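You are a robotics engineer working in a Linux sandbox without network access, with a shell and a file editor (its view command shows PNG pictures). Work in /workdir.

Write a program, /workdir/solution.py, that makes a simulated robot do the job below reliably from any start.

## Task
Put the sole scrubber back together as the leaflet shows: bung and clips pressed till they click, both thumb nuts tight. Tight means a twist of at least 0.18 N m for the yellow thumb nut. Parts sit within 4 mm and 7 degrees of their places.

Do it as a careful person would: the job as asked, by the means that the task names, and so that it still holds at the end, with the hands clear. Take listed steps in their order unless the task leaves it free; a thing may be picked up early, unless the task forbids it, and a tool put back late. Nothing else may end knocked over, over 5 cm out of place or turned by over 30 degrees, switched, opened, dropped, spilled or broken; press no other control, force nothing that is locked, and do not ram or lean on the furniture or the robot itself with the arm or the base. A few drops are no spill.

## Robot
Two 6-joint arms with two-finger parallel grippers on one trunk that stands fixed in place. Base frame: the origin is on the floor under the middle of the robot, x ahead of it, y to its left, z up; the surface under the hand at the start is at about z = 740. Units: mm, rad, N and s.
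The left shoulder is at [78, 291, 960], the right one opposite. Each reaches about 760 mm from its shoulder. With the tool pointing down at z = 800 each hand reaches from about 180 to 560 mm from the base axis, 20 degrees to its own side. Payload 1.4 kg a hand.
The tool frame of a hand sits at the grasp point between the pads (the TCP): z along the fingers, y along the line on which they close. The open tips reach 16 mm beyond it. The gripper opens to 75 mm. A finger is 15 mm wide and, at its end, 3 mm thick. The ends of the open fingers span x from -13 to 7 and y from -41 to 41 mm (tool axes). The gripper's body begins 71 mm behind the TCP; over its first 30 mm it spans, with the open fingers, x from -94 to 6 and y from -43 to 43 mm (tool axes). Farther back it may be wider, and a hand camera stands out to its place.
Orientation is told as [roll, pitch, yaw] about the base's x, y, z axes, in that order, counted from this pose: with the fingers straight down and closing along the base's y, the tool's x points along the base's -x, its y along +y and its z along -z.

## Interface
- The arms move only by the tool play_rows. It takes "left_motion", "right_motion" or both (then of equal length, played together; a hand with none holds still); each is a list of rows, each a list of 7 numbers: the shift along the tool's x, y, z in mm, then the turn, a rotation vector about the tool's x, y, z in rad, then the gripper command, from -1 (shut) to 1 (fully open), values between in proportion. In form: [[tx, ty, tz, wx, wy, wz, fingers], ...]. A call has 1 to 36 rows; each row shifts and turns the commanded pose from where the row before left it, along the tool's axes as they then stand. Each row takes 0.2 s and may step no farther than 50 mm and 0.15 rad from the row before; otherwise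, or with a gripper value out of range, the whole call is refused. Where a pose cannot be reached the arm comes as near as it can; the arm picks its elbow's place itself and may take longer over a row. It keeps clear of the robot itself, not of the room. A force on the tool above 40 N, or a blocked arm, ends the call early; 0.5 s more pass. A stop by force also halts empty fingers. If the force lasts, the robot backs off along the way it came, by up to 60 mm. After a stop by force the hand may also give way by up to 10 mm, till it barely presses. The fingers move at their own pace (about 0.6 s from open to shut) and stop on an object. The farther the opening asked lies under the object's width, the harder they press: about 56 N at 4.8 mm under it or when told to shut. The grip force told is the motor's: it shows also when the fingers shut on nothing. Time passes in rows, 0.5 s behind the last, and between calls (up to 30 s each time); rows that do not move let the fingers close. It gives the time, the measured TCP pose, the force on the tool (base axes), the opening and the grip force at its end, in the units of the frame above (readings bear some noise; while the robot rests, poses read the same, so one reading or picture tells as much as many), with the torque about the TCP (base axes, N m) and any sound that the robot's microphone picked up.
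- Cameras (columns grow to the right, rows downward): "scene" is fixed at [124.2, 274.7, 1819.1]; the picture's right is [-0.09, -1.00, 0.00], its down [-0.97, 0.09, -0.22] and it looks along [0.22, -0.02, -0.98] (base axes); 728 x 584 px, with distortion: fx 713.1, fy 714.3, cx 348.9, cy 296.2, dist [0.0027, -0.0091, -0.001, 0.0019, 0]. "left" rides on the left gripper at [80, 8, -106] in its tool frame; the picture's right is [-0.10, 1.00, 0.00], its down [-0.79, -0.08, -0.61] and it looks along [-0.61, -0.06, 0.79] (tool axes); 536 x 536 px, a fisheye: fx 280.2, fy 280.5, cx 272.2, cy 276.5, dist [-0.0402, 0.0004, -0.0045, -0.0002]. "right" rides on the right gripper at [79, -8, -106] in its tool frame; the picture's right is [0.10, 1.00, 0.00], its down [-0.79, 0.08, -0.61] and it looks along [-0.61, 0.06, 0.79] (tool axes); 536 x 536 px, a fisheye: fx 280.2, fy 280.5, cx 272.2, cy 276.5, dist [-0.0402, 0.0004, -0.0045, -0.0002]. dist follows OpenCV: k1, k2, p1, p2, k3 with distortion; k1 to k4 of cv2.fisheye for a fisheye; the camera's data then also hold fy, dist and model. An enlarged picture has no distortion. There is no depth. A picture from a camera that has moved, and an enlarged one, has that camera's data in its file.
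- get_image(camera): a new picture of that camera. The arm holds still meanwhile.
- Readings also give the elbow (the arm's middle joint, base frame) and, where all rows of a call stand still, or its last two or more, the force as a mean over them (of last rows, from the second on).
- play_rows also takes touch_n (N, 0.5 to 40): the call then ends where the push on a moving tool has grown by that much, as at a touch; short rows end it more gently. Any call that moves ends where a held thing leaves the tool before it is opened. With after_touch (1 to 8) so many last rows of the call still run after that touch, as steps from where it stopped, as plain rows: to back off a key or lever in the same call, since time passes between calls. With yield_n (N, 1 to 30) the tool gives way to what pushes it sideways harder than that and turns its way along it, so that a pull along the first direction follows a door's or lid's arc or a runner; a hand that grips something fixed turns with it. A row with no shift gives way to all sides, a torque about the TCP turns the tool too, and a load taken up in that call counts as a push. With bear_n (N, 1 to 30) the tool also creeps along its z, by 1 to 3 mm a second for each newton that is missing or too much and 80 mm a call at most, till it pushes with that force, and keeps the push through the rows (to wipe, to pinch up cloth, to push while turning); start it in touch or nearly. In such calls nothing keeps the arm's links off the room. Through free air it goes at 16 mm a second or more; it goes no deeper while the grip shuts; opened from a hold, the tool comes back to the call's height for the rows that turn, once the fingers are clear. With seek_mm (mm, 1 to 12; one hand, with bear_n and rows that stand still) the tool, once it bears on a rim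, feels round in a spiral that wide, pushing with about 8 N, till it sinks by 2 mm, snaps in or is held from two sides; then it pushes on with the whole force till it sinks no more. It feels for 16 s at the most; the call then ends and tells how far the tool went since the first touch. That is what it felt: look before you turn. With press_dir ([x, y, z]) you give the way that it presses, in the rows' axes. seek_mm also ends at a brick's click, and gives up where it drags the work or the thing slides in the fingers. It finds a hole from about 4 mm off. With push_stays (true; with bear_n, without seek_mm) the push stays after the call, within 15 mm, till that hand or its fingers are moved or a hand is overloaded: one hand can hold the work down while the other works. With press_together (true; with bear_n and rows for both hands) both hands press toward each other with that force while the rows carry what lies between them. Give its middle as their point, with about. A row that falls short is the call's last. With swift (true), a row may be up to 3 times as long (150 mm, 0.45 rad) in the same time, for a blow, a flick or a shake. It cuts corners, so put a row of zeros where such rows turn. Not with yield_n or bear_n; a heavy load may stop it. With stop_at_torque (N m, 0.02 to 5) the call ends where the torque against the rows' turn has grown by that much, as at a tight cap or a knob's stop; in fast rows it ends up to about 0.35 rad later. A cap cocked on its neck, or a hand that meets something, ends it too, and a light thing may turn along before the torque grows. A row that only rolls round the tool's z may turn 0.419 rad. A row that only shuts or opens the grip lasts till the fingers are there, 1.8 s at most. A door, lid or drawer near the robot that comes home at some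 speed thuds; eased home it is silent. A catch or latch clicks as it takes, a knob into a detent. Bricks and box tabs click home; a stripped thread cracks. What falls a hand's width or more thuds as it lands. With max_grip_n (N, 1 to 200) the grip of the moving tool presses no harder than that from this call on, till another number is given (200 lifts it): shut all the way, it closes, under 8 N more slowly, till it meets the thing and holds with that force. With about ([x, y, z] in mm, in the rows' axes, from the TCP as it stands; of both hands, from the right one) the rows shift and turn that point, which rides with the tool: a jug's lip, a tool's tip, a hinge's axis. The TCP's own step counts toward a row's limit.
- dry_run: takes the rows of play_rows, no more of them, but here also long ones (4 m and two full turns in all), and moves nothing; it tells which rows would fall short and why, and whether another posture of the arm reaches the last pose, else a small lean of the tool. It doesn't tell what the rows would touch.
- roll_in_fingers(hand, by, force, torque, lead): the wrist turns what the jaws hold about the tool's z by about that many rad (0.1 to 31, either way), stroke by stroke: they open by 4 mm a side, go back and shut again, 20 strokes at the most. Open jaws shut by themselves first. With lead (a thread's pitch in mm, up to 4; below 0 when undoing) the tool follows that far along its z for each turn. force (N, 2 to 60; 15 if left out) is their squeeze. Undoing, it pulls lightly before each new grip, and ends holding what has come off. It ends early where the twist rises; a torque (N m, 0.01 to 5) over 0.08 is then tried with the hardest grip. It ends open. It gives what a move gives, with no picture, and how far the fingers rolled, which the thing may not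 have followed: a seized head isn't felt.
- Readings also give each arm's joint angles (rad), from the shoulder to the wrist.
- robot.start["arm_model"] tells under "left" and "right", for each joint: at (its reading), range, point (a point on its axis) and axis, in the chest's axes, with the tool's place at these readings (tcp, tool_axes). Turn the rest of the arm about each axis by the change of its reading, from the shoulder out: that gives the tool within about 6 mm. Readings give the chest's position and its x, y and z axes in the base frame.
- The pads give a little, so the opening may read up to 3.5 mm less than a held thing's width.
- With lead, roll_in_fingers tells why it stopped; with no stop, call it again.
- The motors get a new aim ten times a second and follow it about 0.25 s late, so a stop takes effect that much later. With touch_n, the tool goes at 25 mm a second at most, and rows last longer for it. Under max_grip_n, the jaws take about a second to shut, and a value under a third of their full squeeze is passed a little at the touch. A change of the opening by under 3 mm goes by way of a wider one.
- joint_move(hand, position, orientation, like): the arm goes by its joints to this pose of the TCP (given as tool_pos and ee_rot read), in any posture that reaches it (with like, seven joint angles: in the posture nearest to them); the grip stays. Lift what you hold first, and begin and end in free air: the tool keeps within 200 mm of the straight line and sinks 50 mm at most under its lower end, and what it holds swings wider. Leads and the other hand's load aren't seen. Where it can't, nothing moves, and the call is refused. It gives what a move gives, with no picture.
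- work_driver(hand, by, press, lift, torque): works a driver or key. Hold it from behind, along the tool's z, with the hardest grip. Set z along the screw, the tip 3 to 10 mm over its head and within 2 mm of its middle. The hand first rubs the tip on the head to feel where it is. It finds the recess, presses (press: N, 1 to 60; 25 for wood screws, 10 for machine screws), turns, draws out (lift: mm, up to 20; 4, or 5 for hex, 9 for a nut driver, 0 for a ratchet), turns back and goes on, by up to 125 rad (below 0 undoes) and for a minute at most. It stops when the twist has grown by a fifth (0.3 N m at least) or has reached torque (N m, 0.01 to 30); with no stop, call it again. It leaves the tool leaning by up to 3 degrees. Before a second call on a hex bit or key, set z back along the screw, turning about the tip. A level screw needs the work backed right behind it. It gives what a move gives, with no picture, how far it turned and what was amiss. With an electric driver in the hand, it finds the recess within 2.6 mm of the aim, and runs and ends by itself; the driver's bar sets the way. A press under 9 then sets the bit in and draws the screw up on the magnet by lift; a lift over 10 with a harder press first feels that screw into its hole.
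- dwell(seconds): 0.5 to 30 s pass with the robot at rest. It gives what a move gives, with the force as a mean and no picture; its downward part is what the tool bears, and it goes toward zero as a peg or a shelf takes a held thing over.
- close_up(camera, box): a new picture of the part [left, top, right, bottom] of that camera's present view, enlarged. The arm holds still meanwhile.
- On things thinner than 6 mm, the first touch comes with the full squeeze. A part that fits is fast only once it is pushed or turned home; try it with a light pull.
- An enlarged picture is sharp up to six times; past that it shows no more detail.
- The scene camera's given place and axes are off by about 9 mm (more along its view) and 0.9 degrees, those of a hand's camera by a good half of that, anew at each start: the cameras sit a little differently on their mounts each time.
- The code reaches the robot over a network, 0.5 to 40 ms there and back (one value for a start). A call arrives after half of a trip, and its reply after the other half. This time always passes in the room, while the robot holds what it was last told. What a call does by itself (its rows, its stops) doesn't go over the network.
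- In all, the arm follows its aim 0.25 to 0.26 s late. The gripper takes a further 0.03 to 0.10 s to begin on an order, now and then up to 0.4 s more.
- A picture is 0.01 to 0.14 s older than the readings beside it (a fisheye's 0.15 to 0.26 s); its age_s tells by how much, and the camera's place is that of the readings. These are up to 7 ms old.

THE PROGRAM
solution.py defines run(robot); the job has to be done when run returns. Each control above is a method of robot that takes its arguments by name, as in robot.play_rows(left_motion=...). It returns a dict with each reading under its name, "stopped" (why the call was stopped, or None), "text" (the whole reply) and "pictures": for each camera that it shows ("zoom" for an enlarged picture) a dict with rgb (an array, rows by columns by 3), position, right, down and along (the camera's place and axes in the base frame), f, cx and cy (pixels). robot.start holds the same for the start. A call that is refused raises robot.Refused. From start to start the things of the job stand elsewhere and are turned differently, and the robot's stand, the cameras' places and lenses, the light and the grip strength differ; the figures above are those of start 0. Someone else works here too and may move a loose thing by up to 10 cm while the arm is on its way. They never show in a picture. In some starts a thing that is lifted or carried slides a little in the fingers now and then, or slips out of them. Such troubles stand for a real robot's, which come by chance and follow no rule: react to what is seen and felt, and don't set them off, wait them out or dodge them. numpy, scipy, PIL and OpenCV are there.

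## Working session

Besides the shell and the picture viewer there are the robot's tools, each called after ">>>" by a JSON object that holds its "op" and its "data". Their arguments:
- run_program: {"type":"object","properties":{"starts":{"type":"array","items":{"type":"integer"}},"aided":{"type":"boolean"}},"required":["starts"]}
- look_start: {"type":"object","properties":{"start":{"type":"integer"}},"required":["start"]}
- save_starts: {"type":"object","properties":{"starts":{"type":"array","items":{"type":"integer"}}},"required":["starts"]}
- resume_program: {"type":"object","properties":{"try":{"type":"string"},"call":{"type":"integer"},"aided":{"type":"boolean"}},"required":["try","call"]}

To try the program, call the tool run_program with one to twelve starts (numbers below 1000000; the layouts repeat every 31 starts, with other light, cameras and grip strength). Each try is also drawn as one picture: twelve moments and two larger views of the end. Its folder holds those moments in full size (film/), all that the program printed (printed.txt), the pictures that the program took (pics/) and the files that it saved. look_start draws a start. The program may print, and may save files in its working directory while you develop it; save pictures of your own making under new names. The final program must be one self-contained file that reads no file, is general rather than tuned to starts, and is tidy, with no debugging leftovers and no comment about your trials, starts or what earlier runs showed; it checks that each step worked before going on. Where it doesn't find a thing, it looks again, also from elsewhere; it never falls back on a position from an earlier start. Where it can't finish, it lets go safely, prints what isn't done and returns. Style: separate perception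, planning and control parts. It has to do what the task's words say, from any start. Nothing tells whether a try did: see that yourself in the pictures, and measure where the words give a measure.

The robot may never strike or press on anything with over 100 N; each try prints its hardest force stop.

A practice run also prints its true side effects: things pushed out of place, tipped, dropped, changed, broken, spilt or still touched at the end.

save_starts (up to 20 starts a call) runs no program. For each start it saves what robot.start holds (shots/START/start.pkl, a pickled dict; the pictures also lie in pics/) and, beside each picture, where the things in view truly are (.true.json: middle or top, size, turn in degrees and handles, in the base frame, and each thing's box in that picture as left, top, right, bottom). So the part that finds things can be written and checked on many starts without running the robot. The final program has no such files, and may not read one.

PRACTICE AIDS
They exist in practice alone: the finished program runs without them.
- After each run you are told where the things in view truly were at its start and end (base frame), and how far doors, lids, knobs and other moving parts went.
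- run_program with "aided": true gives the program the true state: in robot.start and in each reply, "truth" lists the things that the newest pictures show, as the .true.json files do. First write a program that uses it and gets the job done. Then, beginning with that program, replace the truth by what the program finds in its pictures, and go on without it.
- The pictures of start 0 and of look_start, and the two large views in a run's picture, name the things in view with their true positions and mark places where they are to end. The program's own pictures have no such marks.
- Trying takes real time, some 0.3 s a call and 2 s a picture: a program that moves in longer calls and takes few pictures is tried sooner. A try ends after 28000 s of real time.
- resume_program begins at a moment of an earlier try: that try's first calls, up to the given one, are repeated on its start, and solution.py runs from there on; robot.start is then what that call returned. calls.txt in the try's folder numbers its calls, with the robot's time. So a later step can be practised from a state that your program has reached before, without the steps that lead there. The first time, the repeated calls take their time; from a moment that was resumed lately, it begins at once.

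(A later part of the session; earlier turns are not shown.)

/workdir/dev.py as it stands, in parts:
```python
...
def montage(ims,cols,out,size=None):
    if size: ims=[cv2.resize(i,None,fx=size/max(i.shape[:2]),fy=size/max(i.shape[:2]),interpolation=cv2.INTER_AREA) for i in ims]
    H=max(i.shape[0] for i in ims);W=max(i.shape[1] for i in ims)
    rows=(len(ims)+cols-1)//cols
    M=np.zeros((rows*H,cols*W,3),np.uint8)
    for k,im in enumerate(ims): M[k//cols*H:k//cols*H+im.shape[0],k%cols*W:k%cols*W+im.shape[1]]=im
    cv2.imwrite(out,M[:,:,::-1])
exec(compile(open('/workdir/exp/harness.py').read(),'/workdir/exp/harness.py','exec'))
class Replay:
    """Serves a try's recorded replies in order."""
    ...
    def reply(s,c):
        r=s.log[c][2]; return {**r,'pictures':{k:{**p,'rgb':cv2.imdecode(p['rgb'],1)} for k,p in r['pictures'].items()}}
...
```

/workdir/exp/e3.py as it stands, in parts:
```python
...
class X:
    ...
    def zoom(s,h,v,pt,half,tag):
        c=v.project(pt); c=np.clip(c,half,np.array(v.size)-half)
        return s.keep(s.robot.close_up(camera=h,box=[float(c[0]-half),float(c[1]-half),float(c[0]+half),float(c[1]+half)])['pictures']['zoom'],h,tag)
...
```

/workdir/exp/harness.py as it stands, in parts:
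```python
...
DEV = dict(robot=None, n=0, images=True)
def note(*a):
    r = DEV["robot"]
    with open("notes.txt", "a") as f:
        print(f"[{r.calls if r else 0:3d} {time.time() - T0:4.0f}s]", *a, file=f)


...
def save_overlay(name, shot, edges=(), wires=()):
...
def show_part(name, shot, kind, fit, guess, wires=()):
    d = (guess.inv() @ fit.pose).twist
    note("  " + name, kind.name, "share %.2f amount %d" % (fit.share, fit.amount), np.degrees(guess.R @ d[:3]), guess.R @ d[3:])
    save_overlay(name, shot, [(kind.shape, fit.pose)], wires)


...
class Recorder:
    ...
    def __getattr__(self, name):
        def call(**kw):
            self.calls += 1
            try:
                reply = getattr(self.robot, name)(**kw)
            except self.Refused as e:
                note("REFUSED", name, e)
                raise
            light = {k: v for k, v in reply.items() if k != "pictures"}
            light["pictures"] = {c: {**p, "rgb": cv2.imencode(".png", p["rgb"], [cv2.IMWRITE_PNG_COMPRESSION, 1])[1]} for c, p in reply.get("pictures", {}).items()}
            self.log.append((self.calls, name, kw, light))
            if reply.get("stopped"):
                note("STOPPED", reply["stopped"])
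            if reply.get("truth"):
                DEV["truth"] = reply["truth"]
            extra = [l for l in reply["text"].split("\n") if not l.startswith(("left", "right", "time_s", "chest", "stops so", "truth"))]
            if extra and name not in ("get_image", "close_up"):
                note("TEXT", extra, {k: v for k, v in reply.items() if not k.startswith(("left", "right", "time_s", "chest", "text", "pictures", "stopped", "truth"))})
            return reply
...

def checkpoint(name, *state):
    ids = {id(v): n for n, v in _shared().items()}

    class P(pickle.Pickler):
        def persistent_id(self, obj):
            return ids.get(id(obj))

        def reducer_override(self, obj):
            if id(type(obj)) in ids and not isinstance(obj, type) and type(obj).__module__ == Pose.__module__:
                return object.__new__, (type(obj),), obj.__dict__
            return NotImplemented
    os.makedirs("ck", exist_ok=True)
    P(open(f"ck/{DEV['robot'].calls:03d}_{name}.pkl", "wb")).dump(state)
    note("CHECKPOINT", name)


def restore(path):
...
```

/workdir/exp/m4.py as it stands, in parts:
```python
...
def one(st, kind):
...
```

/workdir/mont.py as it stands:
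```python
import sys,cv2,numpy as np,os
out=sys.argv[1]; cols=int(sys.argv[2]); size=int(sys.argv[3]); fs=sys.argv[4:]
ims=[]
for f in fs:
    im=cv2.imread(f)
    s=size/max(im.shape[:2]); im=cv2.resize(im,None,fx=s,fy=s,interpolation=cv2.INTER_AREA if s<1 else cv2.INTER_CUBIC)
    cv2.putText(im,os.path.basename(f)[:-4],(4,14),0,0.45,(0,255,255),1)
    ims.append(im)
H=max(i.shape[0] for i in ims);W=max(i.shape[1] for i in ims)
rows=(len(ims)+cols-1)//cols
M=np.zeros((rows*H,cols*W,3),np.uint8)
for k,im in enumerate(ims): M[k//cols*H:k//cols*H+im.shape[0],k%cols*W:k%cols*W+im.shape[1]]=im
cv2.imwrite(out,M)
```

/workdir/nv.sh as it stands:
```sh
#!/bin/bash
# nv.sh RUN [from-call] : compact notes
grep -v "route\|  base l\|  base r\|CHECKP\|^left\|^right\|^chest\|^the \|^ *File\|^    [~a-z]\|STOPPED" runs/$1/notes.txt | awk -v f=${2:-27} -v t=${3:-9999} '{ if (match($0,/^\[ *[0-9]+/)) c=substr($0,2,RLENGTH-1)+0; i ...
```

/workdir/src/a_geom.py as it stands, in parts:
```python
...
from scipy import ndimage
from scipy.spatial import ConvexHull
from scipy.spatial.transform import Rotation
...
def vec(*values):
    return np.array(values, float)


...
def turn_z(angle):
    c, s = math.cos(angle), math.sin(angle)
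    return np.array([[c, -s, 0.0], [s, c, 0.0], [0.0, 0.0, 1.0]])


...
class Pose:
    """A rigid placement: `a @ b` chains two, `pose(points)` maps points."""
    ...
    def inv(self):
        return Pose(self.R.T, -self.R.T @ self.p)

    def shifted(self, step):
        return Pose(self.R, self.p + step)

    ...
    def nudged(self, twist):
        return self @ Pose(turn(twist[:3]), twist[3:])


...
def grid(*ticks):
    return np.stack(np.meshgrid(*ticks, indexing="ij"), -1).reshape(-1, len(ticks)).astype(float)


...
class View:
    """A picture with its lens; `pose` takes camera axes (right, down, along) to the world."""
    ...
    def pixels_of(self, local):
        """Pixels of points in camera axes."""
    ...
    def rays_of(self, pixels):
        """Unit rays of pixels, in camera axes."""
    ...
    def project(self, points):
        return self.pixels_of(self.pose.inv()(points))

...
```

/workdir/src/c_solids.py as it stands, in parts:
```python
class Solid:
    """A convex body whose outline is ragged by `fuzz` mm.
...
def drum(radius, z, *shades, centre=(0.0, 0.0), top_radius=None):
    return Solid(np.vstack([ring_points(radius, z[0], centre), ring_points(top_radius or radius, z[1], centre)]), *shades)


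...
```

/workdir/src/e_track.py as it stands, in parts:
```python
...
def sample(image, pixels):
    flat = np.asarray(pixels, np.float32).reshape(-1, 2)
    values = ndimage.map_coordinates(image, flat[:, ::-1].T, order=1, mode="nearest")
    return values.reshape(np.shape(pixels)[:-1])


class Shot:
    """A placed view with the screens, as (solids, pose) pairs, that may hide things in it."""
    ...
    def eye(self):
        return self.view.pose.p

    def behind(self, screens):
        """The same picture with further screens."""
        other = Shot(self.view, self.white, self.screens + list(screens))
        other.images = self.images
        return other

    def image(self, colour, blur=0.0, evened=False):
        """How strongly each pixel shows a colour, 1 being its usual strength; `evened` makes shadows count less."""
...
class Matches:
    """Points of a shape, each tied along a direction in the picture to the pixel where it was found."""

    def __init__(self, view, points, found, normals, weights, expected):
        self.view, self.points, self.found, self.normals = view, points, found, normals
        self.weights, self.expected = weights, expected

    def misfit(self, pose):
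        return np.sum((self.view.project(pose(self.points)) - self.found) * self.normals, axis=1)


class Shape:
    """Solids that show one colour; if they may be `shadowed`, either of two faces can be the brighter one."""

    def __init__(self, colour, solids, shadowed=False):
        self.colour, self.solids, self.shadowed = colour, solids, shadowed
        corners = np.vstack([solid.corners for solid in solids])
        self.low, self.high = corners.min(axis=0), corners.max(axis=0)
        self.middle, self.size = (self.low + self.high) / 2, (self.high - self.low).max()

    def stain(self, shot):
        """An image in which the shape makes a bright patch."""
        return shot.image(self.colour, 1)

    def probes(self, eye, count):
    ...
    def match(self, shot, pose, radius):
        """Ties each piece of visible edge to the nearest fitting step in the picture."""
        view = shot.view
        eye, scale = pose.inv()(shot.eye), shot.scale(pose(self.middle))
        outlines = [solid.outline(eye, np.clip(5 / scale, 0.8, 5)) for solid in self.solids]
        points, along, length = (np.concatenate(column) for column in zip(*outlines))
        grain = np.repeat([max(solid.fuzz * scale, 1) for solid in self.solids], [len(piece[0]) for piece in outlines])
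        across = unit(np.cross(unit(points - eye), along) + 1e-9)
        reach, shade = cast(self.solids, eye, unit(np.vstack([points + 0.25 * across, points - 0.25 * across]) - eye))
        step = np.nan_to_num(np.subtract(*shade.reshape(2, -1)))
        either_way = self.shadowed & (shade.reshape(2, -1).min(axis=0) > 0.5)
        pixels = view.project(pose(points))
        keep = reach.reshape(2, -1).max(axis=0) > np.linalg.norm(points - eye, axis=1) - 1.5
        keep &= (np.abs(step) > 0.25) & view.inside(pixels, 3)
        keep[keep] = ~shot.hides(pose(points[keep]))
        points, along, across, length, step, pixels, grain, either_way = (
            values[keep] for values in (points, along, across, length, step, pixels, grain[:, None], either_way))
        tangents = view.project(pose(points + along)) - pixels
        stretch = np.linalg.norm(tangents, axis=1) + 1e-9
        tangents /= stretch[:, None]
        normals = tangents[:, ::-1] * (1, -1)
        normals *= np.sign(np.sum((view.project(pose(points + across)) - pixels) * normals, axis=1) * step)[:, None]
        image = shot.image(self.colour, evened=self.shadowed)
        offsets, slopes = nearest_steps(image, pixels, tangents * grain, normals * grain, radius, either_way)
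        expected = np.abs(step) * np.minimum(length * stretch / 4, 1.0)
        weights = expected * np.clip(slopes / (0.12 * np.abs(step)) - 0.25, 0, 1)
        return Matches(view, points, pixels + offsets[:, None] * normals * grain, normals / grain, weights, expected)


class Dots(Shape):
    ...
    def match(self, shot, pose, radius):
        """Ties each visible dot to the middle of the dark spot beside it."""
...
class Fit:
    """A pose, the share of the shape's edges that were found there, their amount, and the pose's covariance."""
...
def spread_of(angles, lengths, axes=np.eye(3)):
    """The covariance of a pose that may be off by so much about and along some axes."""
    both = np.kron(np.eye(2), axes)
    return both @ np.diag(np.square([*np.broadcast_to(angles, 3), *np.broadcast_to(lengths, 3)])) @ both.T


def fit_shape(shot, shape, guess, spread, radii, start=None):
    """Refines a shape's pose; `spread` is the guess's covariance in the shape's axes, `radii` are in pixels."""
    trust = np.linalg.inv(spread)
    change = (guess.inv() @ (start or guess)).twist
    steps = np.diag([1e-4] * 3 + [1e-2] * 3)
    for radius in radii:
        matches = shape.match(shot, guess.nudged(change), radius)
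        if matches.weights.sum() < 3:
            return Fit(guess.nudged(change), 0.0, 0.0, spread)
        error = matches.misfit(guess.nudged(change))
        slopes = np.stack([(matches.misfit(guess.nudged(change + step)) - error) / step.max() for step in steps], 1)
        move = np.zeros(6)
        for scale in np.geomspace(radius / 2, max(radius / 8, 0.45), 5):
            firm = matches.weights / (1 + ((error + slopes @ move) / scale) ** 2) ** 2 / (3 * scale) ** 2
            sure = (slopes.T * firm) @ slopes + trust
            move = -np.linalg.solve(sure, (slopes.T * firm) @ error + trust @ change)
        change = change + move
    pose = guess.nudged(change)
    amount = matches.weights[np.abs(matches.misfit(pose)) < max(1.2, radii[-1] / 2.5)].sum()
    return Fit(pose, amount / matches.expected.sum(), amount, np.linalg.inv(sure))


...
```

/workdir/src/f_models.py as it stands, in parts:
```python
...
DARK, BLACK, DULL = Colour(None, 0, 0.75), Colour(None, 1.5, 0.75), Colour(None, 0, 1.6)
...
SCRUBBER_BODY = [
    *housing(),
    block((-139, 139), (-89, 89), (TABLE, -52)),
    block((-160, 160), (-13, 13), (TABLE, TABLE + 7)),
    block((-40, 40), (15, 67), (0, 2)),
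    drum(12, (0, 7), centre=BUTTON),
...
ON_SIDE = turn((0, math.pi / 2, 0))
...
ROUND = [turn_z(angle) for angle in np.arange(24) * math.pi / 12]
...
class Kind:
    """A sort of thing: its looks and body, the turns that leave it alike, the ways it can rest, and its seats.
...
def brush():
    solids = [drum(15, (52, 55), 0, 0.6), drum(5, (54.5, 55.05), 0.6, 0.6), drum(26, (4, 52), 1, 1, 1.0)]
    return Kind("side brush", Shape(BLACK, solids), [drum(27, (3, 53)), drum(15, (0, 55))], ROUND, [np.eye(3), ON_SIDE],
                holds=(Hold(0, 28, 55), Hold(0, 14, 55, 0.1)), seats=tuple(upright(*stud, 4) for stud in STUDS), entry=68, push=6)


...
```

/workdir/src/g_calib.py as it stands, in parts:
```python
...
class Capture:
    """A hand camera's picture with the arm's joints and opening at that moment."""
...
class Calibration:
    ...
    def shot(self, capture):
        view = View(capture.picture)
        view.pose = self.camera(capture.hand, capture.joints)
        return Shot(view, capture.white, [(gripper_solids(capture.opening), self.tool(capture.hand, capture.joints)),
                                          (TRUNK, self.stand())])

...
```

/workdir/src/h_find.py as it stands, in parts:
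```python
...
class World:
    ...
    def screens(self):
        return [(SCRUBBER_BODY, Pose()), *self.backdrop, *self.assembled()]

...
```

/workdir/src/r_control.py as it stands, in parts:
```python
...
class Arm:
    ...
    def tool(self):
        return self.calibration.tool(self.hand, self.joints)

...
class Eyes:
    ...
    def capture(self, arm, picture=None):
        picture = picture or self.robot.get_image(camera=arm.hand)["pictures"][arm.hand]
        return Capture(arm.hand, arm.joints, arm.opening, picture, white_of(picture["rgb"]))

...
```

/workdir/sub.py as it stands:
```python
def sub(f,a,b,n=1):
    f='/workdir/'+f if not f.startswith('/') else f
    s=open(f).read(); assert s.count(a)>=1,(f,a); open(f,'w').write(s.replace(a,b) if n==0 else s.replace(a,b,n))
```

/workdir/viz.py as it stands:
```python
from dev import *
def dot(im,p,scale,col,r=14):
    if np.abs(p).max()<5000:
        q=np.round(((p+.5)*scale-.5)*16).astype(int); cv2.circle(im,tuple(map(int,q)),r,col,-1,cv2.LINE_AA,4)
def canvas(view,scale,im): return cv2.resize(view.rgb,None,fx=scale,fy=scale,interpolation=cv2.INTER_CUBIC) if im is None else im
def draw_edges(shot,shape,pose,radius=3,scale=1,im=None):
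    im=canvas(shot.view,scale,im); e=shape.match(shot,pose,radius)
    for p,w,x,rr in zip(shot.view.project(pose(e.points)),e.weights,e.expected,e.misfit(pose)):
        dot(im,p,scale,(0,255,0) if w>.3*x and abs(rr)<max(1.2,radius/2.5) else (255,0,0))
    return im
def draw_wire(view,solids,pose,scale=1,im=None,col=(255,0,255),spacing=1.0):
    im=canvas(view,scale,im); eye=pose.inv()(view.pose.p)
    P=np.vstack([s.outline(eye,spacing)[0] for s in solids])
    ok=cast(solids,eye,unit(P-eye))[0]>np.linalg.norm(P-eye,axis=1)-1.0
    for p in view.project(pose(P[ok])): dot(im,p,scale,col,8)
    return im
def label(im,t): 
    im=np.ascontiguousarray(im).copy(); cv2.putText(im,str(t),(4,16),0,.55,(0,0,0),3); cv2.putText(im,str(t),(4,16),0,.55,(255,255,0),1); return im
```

```bash
cd /workdir; W=420 ./nv.sh 012_start13 25
```

```text
[ 26 183s] study side brush 0.84 [-2.18 0. 0. ]
[ 27 186s] rest side brush share 0.64 amount 256 [ 1.7 -2.22 -3.2 ] [-2.31 -2.03 8.8 ]
[ 33 199s] at part [-1.48 -0.35 -0.53] 0.11
[ 34 202s] gripped 55.7 of 55 [-1.56 0.28 -0.57] 52.0
[ 39 230s] held side brush share 0.60 amount 218 [-2.04 -1.17 -0.57] [-0.49 -1.44 -3.22]
[ 39 230s] TRUE [-78.63 60.75 104.69] [475.0, 428.0, 918.0] yaw -22.42428170233711 tilt 3 [889.0, 948.0]
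[ 39 230s] TRUE [ 170.37 -103.49 -46.31] [317.0, 175.0, 767.0] yaw -14.424281702337112 tilt 0 [740.0, 795.0]
[ 39 230s] believed [-87.12 48.03 111.49]
[ 43 243s] settled off [ 0.89 -0.14 72.99] rot [ 0.27 -0.06 -0.09] F [2.4, 1.3, 3.4] M [-0.06, 0.08, -0.02] open 55.7 short [ 0. 0.34 -0.07 -0.08 0.22 0. ] 
[ 44 248s] entered off [ 0.49 -0.39 71.83] rot [ 0.27 -0.08 0.03] F [0.1, -0.4, 10.0] M [-0.01, 0.11, -0.03] open 55.7 short [ 0.03 0.55 1.17 -1.48 0.15 -0.04] 
[ 45 300s] TEXT ['the left tool went since the first touch: [1.5, 2.5, -0.7]']
[ 45 300s] SEEK ended without stop time_s: 113.2
[ 45 300s] sought off [-1.9 3.16 70.81] rot [ 3.26 -1.39 0.02] F [-3.8, -2.5, 5.8] M [-0.06, -0.04, 0.01] open 55.4 short [0. 0. 0. 0. 0. 0.] 
[ 46 303s] relaxed off [-2. 3.47 71.59] rot [ 3.07 -1.45 0.03] F [-1.2, -1.6, 6.6] M [-0.11, 0.0, 0.02] open 55.4 short [ 0. -0.29 0.63 -0.54 0. 0. ] 
[ 49 313s] held side brush share 0.58 amount 205 [-4.3 -0.72 -0.36] [ 0.56 -3.46 0.15]
[ 53 327s] settled off [-0.99 -1.16 71.51] rot [-0.1 0.11 -0.04] F [-0.4, 0.5, 6.1] M [-0.1, 0.09, -0.02] open 55.4 short [ 0.11 0. 0.06 -0.23 -0.07 0.19] 
[ 54 332s] entered off [-4.1 10.07 67.79] rot [2.28 0.72 0.2 ] F [0.2, 0.1, 10.7] M [-0.1, 0.1, 0.0] open 55.0 short [ 0.11 0.33 0.09 2.01 -0.07 -0.06] 
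[ 55 380s] TEXT ['the left tool went since the first touch: [1.2, -1.9, -1.1]']
[ 55 380s] SEEK ended without stop time_s: 138.6
[ 55 380s] sought off [-1.09 10.01 67.61] rot [-0.24 1.1 0.61] F [1.3, 1.7, 10.5] M [-0.05, 0.17, -0.04] open 54.7 short [0. 0. 0. 0. 0. 0.] 
[ 56 384s] relaxed off [-0.21 10.24 67.61] rot [-0.31 1.35 0.6 ] F [0.6, 0.7, 6.4] M [0.01, 0.05, 0.02] open 54.7 short [-0.27 0. -0.01 0. -0.34 -0.14] 
[ 59 394s] held side brush share 0.25 amount 100 [ 4.04 1.21 -0.25] [ 2.21 -6.7 5.56]
[ 64 412s] done side brush share 0.56 amount 156 [1.4 0.83 0.36] [ 0.31 -4.15 6.96]
[ 64 412s] TRUE [-75.79 55.73 29.22] [470.0, 425.0, 843.0] yaw -31.43330365438912 tilt 0 [816.0, 871.0]
[ 64 412s] TRUE [ 170.3 -103.47 -46.78] [317.0, 175.0, 767.0] yaw -14.433303654389121 tilt 0 [740.0, 795.0]
[ 64 412s] PLAN thumb nut left 0 49.0 0.0 Hold(yaw=0, tips=4.5, width=29, cost=0.0)
[ 66 423s] study thumb nut 0.92 [1.87 0. 0. ]
[ 67 425s] rest thumb nut share 0.63 amount 99 [ 0.97 -1.33 -0.94] [-2.35 -2.08 6.7 ]
[ 73 439s] at part [-4.72 -1.4 -5.11] 1.69
[ 74 443s] gripped 26.7 of 29 [-4.65 -0.98 -5.21] 51.9
[ 79 475s] held thumb nut share 0.45 amount 48 [ 0.95 0.92 -0.13] [-7.68 3.53 -4.27]
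[ 79 475s] TRUE [248.73 70.68 -65.51] [493.0, 101.0, 748.0] yaw 70.5584488807026 tilt 0 [740.0, 756.0]
[ 79 475s] TRUE [-107.14 40.63 66.49] [454.0, 456.0, 880.0] yaw -8.4415511192974 tilt 6 [870.0, 889.0]
[ 79 475s] believed [-115.12 33.78 69.67]
[ 83 491s] settled off [ -5.09 -17.5 7.42] rot [-4.05 1.39 -0.09] F [-1.8, 2.7, 0.5] M [0.12, 0.05, -0.02] open 26.7 short [ 0.2 -0.34 -1.74 -1.25 -2.78 0.16] 
[ 84 496s] entered off [ -4.69 -18.24 2.73] rot [-4.49 1.19 -0.09] F [-2.1, 2.2, 5.6] M [0.09, 0.04, 0.02] open 26.7 short [ 0.19 -0.74 -0.5 -2.61 -2.73 0.21] 
[ 85 498s] TRUE [248.71 70.73 -65.31] [493.0, 101.0, 748.0] yaw 70.55148897777453 tilt 0 [740.0, 756.0]
[ 85 498s] TRUE [-81.22 38.06 66.69] [452.0, 430.0, 880.0] yaw -8.448511022225475 tilt 6 [870.0, 890.0]
[ 86 555s] TEXT ['the left tool went since the first touch: [0.5, -0.3, 0.0]']
[ 86 555s] SEEK ended without stop time_s: 192.2
[ 86 555s] sought off [ -3.02 -18.61 2.46] rot [-6.31 0.66 0.25] F [0.6, 4.1, 9.9] M [0.04, -0.05, 0.04] open 26.7 short [0. 0. 0. 0. 0. 0.] 
[ 87 558s] TRUE [248.7 70.78 -65.27] [493.0, 101.0, 748.0] yaw 70.54106559123304 tilt 0 [740.0, 756.0]
[ 87 558s] TRUE [-80.24 38.14 66.73] [452.0, 429.0, 880.0] yaw -8.458934408766964 tilt 7 [870.0, 890.0]
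[ 88 633s] TEXT ['fingers rolled: 2.496', 'strokes: 5', 'stopped: the arm has no room for the strokes']
[ 88 633s] rolled off [-9.44 -9.36 -5.91] rot [ -0.46 -3.77 -143.59] F [2.5, 0.9, 0.5] M [-0.03, 0.03, 0.02] open 27.1 short [ -7.56 10.07 -18.38 10.38 2.74 136.44] 
[ 89 637s] TRUE [248.67 70.67 -65. ] [493.0, 101.0, 748.0] yaw 70.5985594072668 tilt 0 [740.0, 756.0]
[ 89 637s] TRUE [-95.02 47.07 66. ] [461.0, 444.0, 879.0] yaw 250.5985594072668 tilt 3 [870.0, 888.0]
[ 90 690s] TEXT ['fingers rolled: 0.017', 'strokes: 1', 'stopped: the grip shut on nothing']
[ 90 690s] rolled off [ -5.35 1.78 -10.94] rot [ 1.43 -1.14 -161.88] F [0.8, -0.4, 0.5] M [-0.03, 0.05, -0.03] open 7.4 short [ -7.25 12.65 -23.53 14.81 3.58 154.8 ] 
[ 91 694s] TRUE [248.72 70.69 -64.99] [493.0, 101.0, 748.0] yaw 70.60599948302124 tilt 0 [740.0, 756.0]
[ 91 694s] TRUE [-307.04 46.2 -64.99] [455.0, 656.0, 748.0] yaw 239.60599948302124 tilt 180 [740.0, 756.0]
[ 92 740s] TEXT ['fingers rolled: 0.052', 'strokes: 3', 'stopped: the arm has no room for the strokes']
[ 92 740s] rolled off [ -8.73 2.75 -12.91] rot [ 0.9 0.61 -162.73] F [5.8, 1.4, 0.1] M [-0.07, 0.06, 0.09] open 7.4 short [ -6.85 13.7 -25.56 17.19 3.32 155.94] 
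[ 93 744s] TRUE [248.82 70.75 -65.06] [493.0, 101.0, 748.0] yaw 70.60245716480757 tilt 0 [740.0, 756.0]
[ 93 744s] TRUE [-306.94 46.3 -65.06] [455.0, 656.0, 748.0] yaw 239.60245716480756 tilt 180 [740.0, 756.0]
[ 94 790s] TEXT ['fingers rolled: 0.052', 'strokes: 3', 'stopped: the arm has no room for the strokes']
[ 94 790s] rolled off [-13.69 0.84 -13.55] rot [ -0.33 0.55 -152.17] F [0.8, 0.3, -0.2] M [-0.02, -0.05, 0.11] open 6.7 short [ -6.85 12.31 -23.52 16.65 2.55 145.47] 
[ 95 794s] TRUE [248.82 70.69 -65.16] [493.0, 101.0, 748.0] yaw 70.61273484654211 tilt 0 [740.0, 756.0]
[ 95 794s] TRUE [-306.93 46.14 -65.16] [455.0, 656.0, 748.0] yaw 239.6127348465421 tilt 180 [740.0, 756.0]
[ 95 794s] end
```

```bash
cd /workdir; d=runs/012_start18/dbg; ls $d | tr '\n' ' '; python3 mont.py tmp/a.png 4 420 $d/029* $d/039* $d/040* $d/050* $d/051* $d/066* $d/067* $d/082* $d/092* $d/112* $d/123* $d/124*; grep " base" runs/012_start18/notes.txt | cut -c1-150 | head -40
```

```text
025_001_base.jpg 025_002_base.jpg 025_003_base.jpg 025_004_base.jpg 025_005_base.jpg 025_006_base.jpg 025_007_base.jpg 025_008_base.jpg 025_009_base.jpg 025_010_base.jpg 025_011_base.jpg 025_012_base.jpg 025_013_base.jpg 025_014_base.jpg 026_015_world.jpg 028_016_base.jpg 029_017_rest.jpg 039_018_base.jpg 040_019_held.jpg 050_020_base.jpg 051_021_held.jpg 061_022_base.jpg 062_023_held.jpg 066_024_base.jpg 067_025_done.jpg 069_026_base.jpg 070_027_rest.jpg 081_028_base.jpg 082_029_held.jpg 091_030_base.jpg 092_031_held.jpg 102_032_base.jpg 103_033_held.jpg 107_034_base.jpg 108_035_done.jpg 111_036_base.jpg 112_037_rest.jpg 123_038_base.jpg 124_039_held.jpg 133_040_base.jpg 134_041_held.jpg 143_042_base.jpg 144_043_held.jpg 148_044_base.jpg 149_045_done.jpg 151_046_base.jpg 152_047_rest.jpg 164_048_base.jpg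 165_049_rest.jpg 167_050_base.jpg 168_051_rest.jpg [ 25  127s]   base left share 0.99 amount 350 True [ 0.24 -2.37 -0.19] [ 7.21 -7.76  3.1 ] chi 1.4
[ 25  127s]   base right share 0.96 amount 357 True [-1.23  1.29 -1.66] [-0.61  0.08 -0.45] chi 1.3
[ 25  128s]   base left share 0.98 amount 386 True [0.05 0.12 0.01] [-2.9  -1.14 -0.16] chi 3.1
[ 25  128s]   base right share 0.96 amount 229 True [-0.18  0.42  0.2 ] [-1.25 -0.89 -3.65] chi 5.9
[ 25  128s]   base left share 0.99 amount 204 True [-0.26  0.06 -0.14] [ 1.83 -1.58 -1.12] chi 10.4
[ 25  128s]   base right share 0.95 amount 325 True [-0.33 -0.01 -0.08] [-0.95 -0.21  0.11] chi 2.7
[ 25  128s]   base left share 0.96 amount 188 True [-0.04 -0.07 -0.25] [0.14 0.08 0.05] chi 0.5
[ 25  128s]   base right share 0.94 amount 111 True [-0.52 -0.37  0.11] [ 1.32 -2.68 -4.81] chi 13.3
[ 25  128s]   base right share 0.91 amount 209 True [ 0.03 -0.27  0.13] [ 2.46 -1.01 -0.34] chi 7.5
[ 25  128s]   base left share 0.99 amount 234 True [0.15 0.16 0.13] [-2.27  2.53  0.19] chi 9.6
[ 25  129s]   base left share 0.98 amount 196 True [ 0.05  0.44 -0.01] [ 0.77 -0.4   0.36] chi 6.2
[ 25  129s]   base right share 0.98 amount 180 True [-0.05 -0.08 -0.02] [-0.17 -1.26  0.24] chi 3.5
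[ 25  129s]   base left share 0.00 amount 0 False [0. 0. 0.] [0. 0. 0.] 
[ 25  129s]   base right share 0.00 amount 0 False [0. 0. 0.] [0. 0. 0.] 
[ 28  176s]   base left share 0.98 amount 32 False [-0.31  0.41  0.38] [-0.36  0.78 -2.9 ] 
[ 39  218s]   base left share 0.99 amount 363 True [ 0.06  0.03 -0.13] [-0.72  0.04 -0.93] chi 1.6
[ 50  304s]   base left share 1.00 amount 375 True [ 0.24  0.1  -0.06] [-0.07  0.31  0.91] chi 3.5
[ 61  386s]   base left share 1.00 amount 337 True [ 0.01  0.06 -0.05] [ 0.16 -0.33 -0.47] chi 1.0
[ 66  399s]   base left share 0.97 amount 370 True [ 0.    0.04 -0.07] [-0.32 -0.42  0.4 ] chi 2.0
[ 69  414s]   base left share 0.90 amount 41 True [ 0.14 -0.11 -0.46] [1.15 0.4  1.12] chi 1.0
[ 81  462s]   base left share 0.97 amount 317 True [-0.39 -0.03 -0.05] [-0.49 -0.26 -1.15] chi 1.9
[ 91  544s]   base left share 0.95 amount 302 True [-0.51 -0.13 -0.08] [ 0.47 -1.44 -0.42] chi 6.7
[102  614s]   base left share 0.98 amount 330 True [-0.05 -0.05 -0.08] [0.33 0.65 0.54] chi 1.1
[107  632s]   base left share 0.99 amount 332 True [-0.12  0.1   0.06] [-1.13 -0.83  0.05] chi 3.8
[111  655s]   base right share 0.94 amount 116 True [-0.17  0.5  -0.05] [-0.08  0.68  0.25] chi 5.3
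[123  698s]   base right share 0.98 amount 288 True [-0.32 -0.24  0.01] [-0.06 -0.93  0.23] chi 1.2
[133  780s]   base right share 0.98 amount 284 True [-0.42 -0.14  0.08] [ 0.23 -1.23 -1.25] chi 2.8
[143  858s]   base right share 0.98 amount 300 True [ 0.01 -0.09 -0.17] [2.42 2.16 1.07] chi 40.1
[148  872s]   base right share 0.95 amount 326 True [0.12 0.   0.22] [-1.12 -1.37  0.98] chi 12.3
[151  891s]   base right share 0.78 amount 13 False [ 0.1   0.34 -0.13] [ 0.2  -1.03  0.08] 
[164  921s]   base right share 0.82 amount 19 False [ 0.3   0.24 -0.08] [ 1.32  0.19 -1.2 ] 
[167  931s]   base right share 0.84 amount 15 False [ 0.06  0.15 -0.17] [ 0.98 -1.17 -0.87] 
```

View /workdir/tmp/a.png

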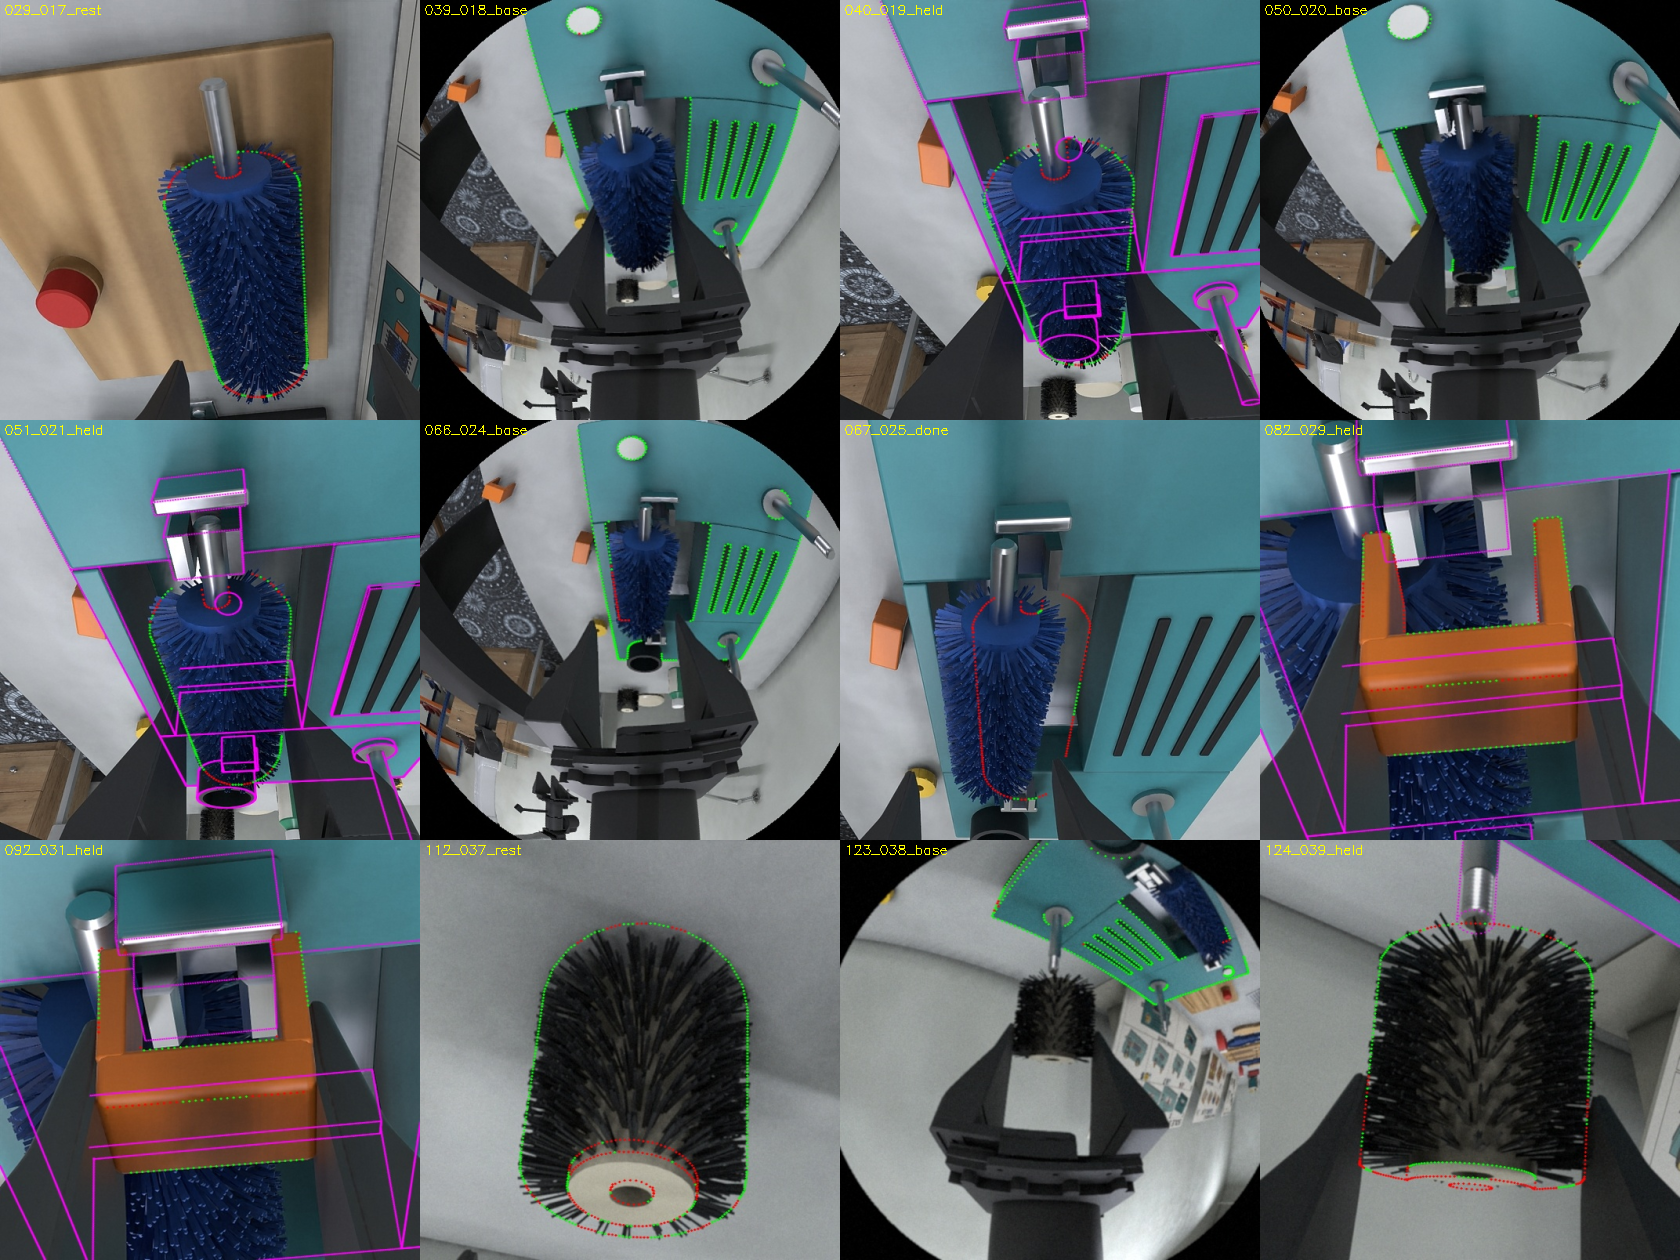

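```bash
cd /workdir; cat >> exp/harness.py <<'EOF'


def keep_shot(name, shot, **more):
    """Saves a placed shot for offline work."""
    view = copy.copy(shot.view)
    view.rgb = cv2.imencode(".png", view.rgb, [cv2.IMWRITE_PNG_COMPRESSION, 1])[1]
    checkpoint("shot_" + name, Shot(view, shot.white, shot.screens), more, quiet=True)
EOF
python3 - <<'EOF'
from sub import sub
sub('exp/harness.py','def checkpoint(name, *state):','def checkpoint(name, *state, quiet=False):')
sub('exp/harness.py','    note("CHECKPOINT", name)','    quiet or note("CHECKPOINT", name)')
sub('exp/harness.py','''    save_overlay(name, shot, [(kind.shape, fit.pose)], wires)''','''    save_overlay(name, shot, [(kind.shape, fit.pose)], wires)
    keep_shot(name, shot, kind=kind, fit=fit.pose, guess=guess, tool=shot.screens[0][1])''')
EOF
cat >> viz.py <<'EOF'
def load_shot(f):
    sh,more=restore(f); sh.view.rgb=cv2.imdecode(sh.view.rgb,1); return sh,more
def zoom_at(run,ck,c,hand):
    """zoom shot at call c (the checkpoint was made right after it)"""
    R=Replay(run); st=restore(f'/workdir/runs/{run}/ck/{ck}.pkl')[0]; arm=st.arms[hand]; R.calls=c-1
    cap=st.eyes.capture(arm,R.reply(c-1)['pictures'][hand]); pic=R.reply(c)['pictures']['zoom']
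    view=st.calibration.shot(cap).view; zoom=View(pic); probes=grid(*(np.arange(8,s-8,8) for s in zoom.size)); wide=view.pixels_of(zoom.rays_of(probes))
    ratio=[sample(zoom.rgb[...,k],probes).mean()/sample(view.rgb[...,k],wide).mean() for k in range(3)]
    return st.calibration.shot(Capture(hand,cap.joints,cap.opening,pic,cap.white*np.float32(ratio))),st
EOF
ls runs/012_start18/ck runs/012_start13/ck | tr '\n' ' '
cat > t28.py <<'EOF'
from viz import *
ims=[]
for run,ck,c,hand in (('012_start18','149_done',149,'right'),('012_start13','064_done',64,'left')):
    sh,st=zoom_at(run,ck,c,hand); seat=st.world.seated[-1][1]; print(seat.p,sh.eye-seat.p)
    im=draw_wire(sh.view,[drum(15,(52,55)),drum(5,(54.9,55.05)),drum(4,(55,68))],seat,2)
    im=draw_wire(sh.view,[drum(28,(3,52))],seat,2,im=im,col=(0,255,0)); ims.append(im[:,150:950])
montage(ims,2,'/workdir/tmp/a.png')
EOF
python3 t28.py
```

```text
runs/012_start13/ck: 024_survey.pkl 039_hover.pkl 064_done.pkl 079_hover.pkl  runs/012_start18/ck: 026_survey.pkl 040_hover.pkl 067_done.pkl 082_hover.pkl 108_done.pkl 124_hover.pkl 149_done.pkl [85.   50.25  4.  ] [  99.81 -141.04  220.9 ]
[-85.    50.25   4.  ] [  32.25 -115.87  251.92]
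```

View /workdir/tmp/a.png

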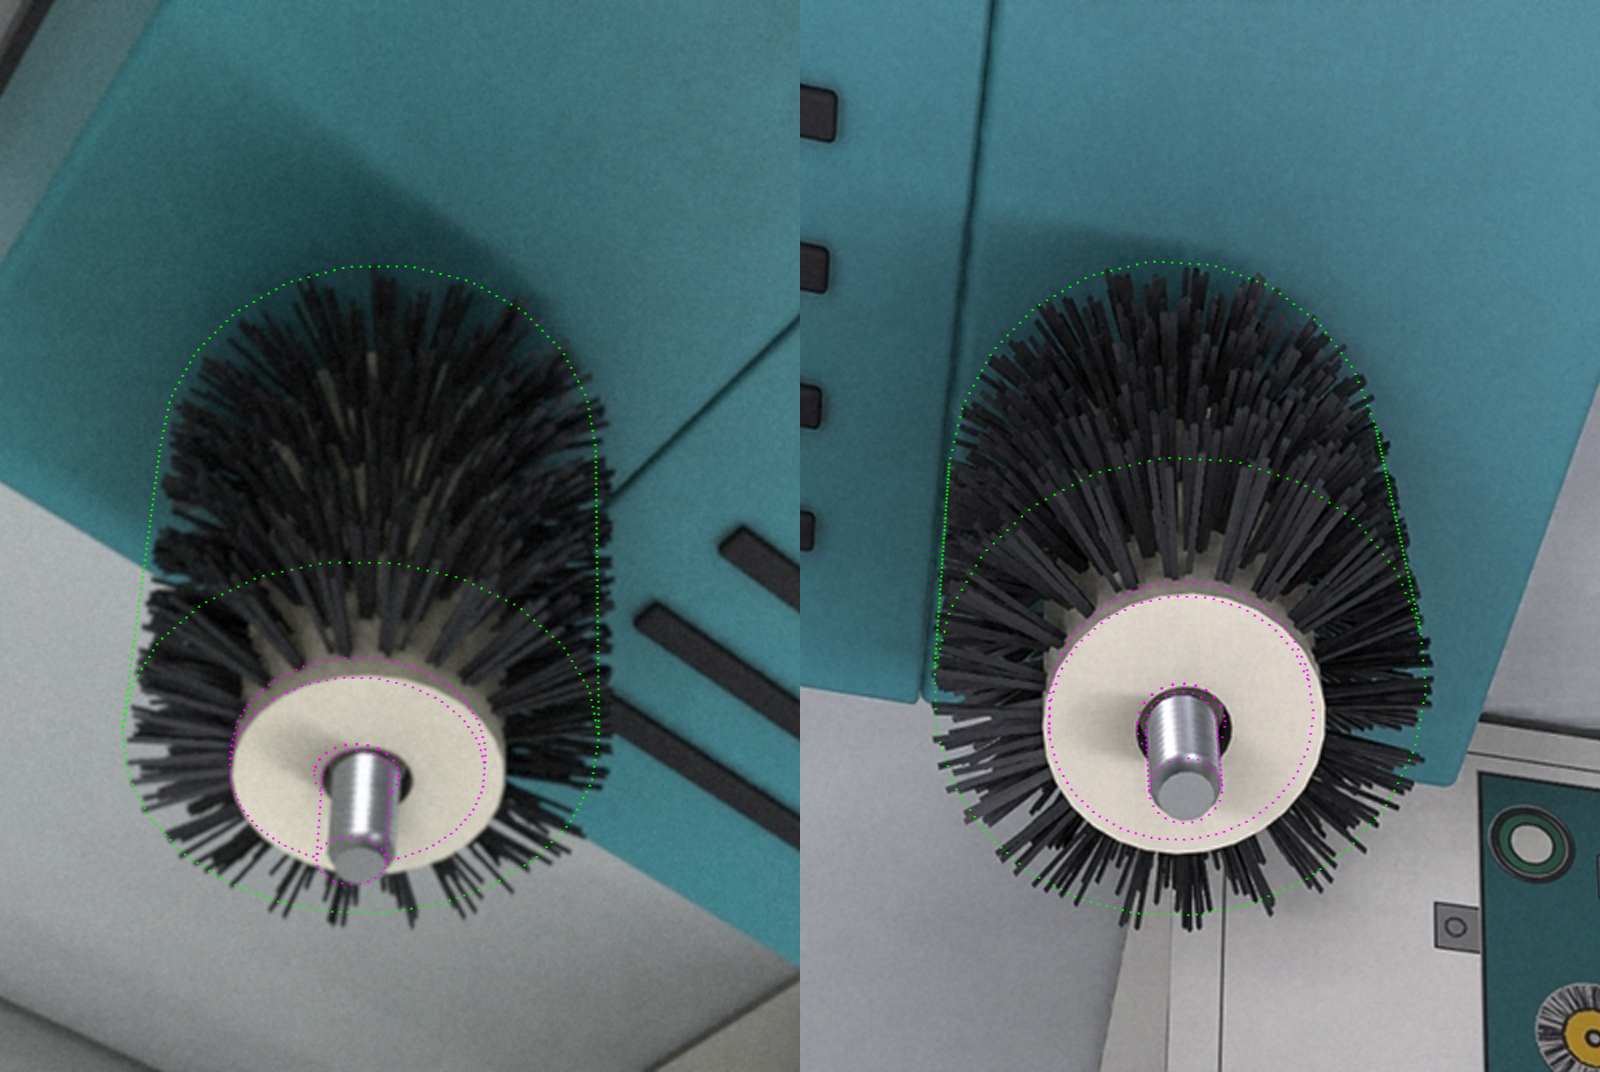

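```bash
cd /workdir; python3 - <<'EOF'
from sub import sub
sub('src/e_track.py','''    def __init__(self, view, points, found, normals, weights, expected):
        self.view, self.points, self.found, self.normals = view, points, found, normals
        self.weights, self.expected = weights, expected

    def misfit(self, pose):
        return np.sum((self.view.project(pose(self.points)) - self.found) * self.normals, axis=1)
''','''    def __init__(self, view, points, found, normals, weights, expected, ragged=False):
        self.view, self.points, self.found, self.normals = view, points, found, normals
        self.weights, self.expected, self.ragged = weights, expected, ragged

    def misfit(self, pose, swell=0.0):
        """How far each point is off, if ragged outlines seem wider than the shape's by `swell`."""
        return np.sum((self.view.project(pose(self.points)) - self.found) * self.normals, axis=1) - swell * self.ragged
''')
sub('src/e_track.py','''        return Matches(view, points, pixels + offsets[:, None] * normals * grain, normals / grain, weights, expected)
''','''        found = pixels + offsets[:, None] * normals * grain
        return Matches(view, points, found, normals / grain, weights, expected, grain[:, 0] > 1)
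''')
sub('src/e_track.py','''    trust = np.linalg.inv(spread)
    change = (guess.inv() @ (start or guess)).twist
    steps = np.diag([1e-4] * 3 + [1e-2] * 3)
    for radius in radii:
        matches = shape.match(shot, guess.nudged(change), radius)
        if matches.weights.sum() < 3:
            return Fit(guess.nudged(change), 0.0, 0.0, spread)
        error = matches.misfit(guess.nudged(change))
        slopes = np.stack([(matches.misfit(guess.nudged(change + step)) - error) / step.max() for step in steps], 1)
        move = np.zeros(6)
''','''    trust = block_diag(np.linalg.inv(spread), 2.0)
    change = np.append((guess.inv() @ (start or guess)).twist, 0.0)
    steps = np.diag([1e-4] * 3 + [1e-2] * 4)

    def misfit(change):
        return matches.misfit(guess.nudged(change[:6]), change[6])

    for radius in radii:
        matches = shape.match(shot, guess.nudged(change[:6]), radius)
        if matches.weights.sum() < 3:
            return Fit(guess.nudged(change[:6]), 0.0, 0.0, spread)
        error = misfit(change)
        slopes = np.stack([(misfit(change + step) - error) / step.max() for step in steps], 1)
        move = np.zeros(7)
''')
sub('src/e_track.py','''    pose = guess.nudged(change)
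    amount = matches.weights[np.abs(matches.misfit(pose)) < max(1.2, radii[-1] / 2.5)].sum()
    return Fit(pose, amount / matches.expected.sum(), amount, np.linalg.inv(sure))
''','''    amount = matches.weights[np.abs(misfit(change)) < max(1.2, radii[-1] / 2.5)].sum()
    DEV["swell"] = change[6]  #DEV
    return Fit(guess.nudged(change[:6]), amount / matches.expected.sum(), amount, np.linalg.inv(sure)[:6, :6])
''')
sub('src/a_geom.py','from scipy.spatial import ConvexHull','from scipy.linalg import block_diag\nfrom scipy.spatial import ConvexHull')
sub('src/e_track.py','''    """Solids that show one colour; if they may be `shadowed`, either of two faces can be the brighter one."""

    def __init__(self, colour, solids, shadowed=False):
        self.colour, self.solids, self.shadowed = colour, solids, shadowed
''','''    """Solids that show one colour, whose edges may be clearer in another.

    If they may be `shadowed`, either of two faces can be the brighter one.
    """

    def __init__(self, colour, solids, shadowed=False, edge_colour=None):
        self.colour, self.solids, self.shadowed, self.edge_colour = colour, solids, shadowed, edge_colour or colour
''')
sub('src/e_track.py','image = shot.image(self.colour, evened=self.shadowed)','image = shot.image(self.edge_colour, evened=self.shadowed)')
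sub('src/f_models.py','''    solids = [drum(15, (52, 55), 0, 0.6), drum(5, (54.5, 55.05), 0.6, 0.6), drum(26, (4, 52), 1, 1, 1.0)]
    return Kind("side brush", Shape(BLACK, solids), [drum(27, (3, 53)), drum(15, (0, 55))], ROUND, [np.eye(3), ON_SIDE],
''','''    bristles = Solid(np.vstack([drum(27.3, (8, 47)).corners, drum(24, (4, 51)).corners]), 1, 1, fuzz=1.0)
    solids = [drum(16, (50, 55), 0, 0.8), drum(5.25, (54.5, 55.05), 0.6, 0.6), bristles]
    return Kind("side brush", Shape(BLACK, solids, edge_colour=DULL), [drum(28, (3, 52)), drum(16, (0, 55))], ROUND,
                [np.eye(3), ON_SIDE],
''')
EOF
cat > t29.py <<'EOF'
from viz import *
# replay a run's perception with the present code is not possible (commands differ), so rebuild shots from checkpoints
ims=[]
def held(run,ck,c,off,true):
    st,h,seat,turned,hand=restore(f'/workdir/runs/{run}/ck/{ck}.pkl'); sh,_=zoom_at(run,ck,c,hand); sh=sh.behind(st.world.screens()); tool=st.arms[hand].tool; k=h.kind
    T=vec(*true)-off; g=(tool@h.grip); g=Pose(turn_z(g.yaw) if k is BRUSH else g.R,g.p); g=g.shifted(T-g(k.middle))
    for name,sp in (('tight',spread_of(0.005,(1.5,1,1.5),(tool.inv()@g).R.T)),('loose',spread_of((0.04,0.15,0.04),(4,1,4),(tool.inv()@g).R.T))):
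        f=fit_shape(sh,k.shape,g,sp,np.geomspace(12,3.5,5)); print(run,c,k.name,name,'share %.2f'%f.share,'err',f.pose(k.middle)-T,'lean %.1f'%math.degrees(f.pose.lean),'swell %.2f'%DEV['swell'],np.sqrt(np.diag(f.covariance))[3:])
    ims.append(draw_edges(sh,k.shape,f.pose,3.5))
held('012_start18','040_hover',40,vec(4,6.3,-1.5),(8.47,-33.9,35.31))
held('012_start29','103_hover',103,vec(-1.5,-3,-1),(2.35,-54.26,21.88))
held('012_start18','124_hover',124,vec(6.3,5.9,-2.2),(82.16,63.42,106.17))
held('012_start13','039_hover',39,vec(9.2,5.5,-2.3),(-78.63,60.75,104.69))
for run,ck,c,hand in (('012_start18','149_done',149,'right'),('012_start13','064_done',64,'left')):
    sh,st=zoom_at(run,ck,c,hand); seat=st.world.seated[-1][1]; sh=sh.behind([(SCRUBBER_BODY,Pose())])
    f=fit_shape(sh,BRUSH.shape,seat,spread_of(0.02,5),np.geomspace(12,3.5,5)); print('share %.2f'%f.share,f.pose(BRUSH.middle)-seat(BRUSH.middle),'lean %.1f'%math.degrees(f.pose.lean),'swell %.2f'%DEV['swell'],np.sqrt(np.diag(f.covariance))[3:])
    ims.append(draw_edges(sh,BRUSH.shape,f.pose,3.5))
montage(ims,3,'/workdir/tmp/a.png')
EOF
python3 t29.py
```

```text
012_start18 40 roller brush tight share 0.65 err [ 0.19 -0.06  1.19] lean 1.2 swell 0.69 [0.94 0.22 0.96]
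012_start18 40 roller brush loose share 0.65 err [-0.88  0.02  2.45] lean 2.3 swell 0.41 [1.47 0.24 1.49]
012_start29 103 roller brush tight share 0.64 err [-0.01  0.07  1.13] lean 3.7 swell 0.58 [0.84 0.24 0.99]
012_start29 103 roller brush loose share 0.66 err [-2.7   0.31  2.32] lean 3.7 swell 0.34 [1.07 0.3  1.48]
012_start18 124 side brush tight share 0.39 err [0.25 0.46 0.51] lean 0.0 swell 0.41 [0.45 1.15 0.37]
012_start18 124 side brush loose share 0.47 err [-0.24  1.39 -0.62] lean 4.2 swell 0.44 [0.66 1.7  0.46]
012_start13 39 side brush tight share 0.33 err [-0.33 -0.45  0.45] lean 0.0 swell 0.86 [0.61 0.56 0.5 ]
012_start13 39 side brush loose share 0.45 err [-0.35 -0.64  0.02] lean 2.9 swell 0.77 [0.72 0.64 0.41]
share 0.42 [-0.69 -1.46  1.54] lean 0.2 swell 0.53 [0.8  1.06 0.8 ]
share 0.41 [-0.4  -0.12  1.33] lean 0.3 swell 0.43 [0.55 0.9  0.75]
```

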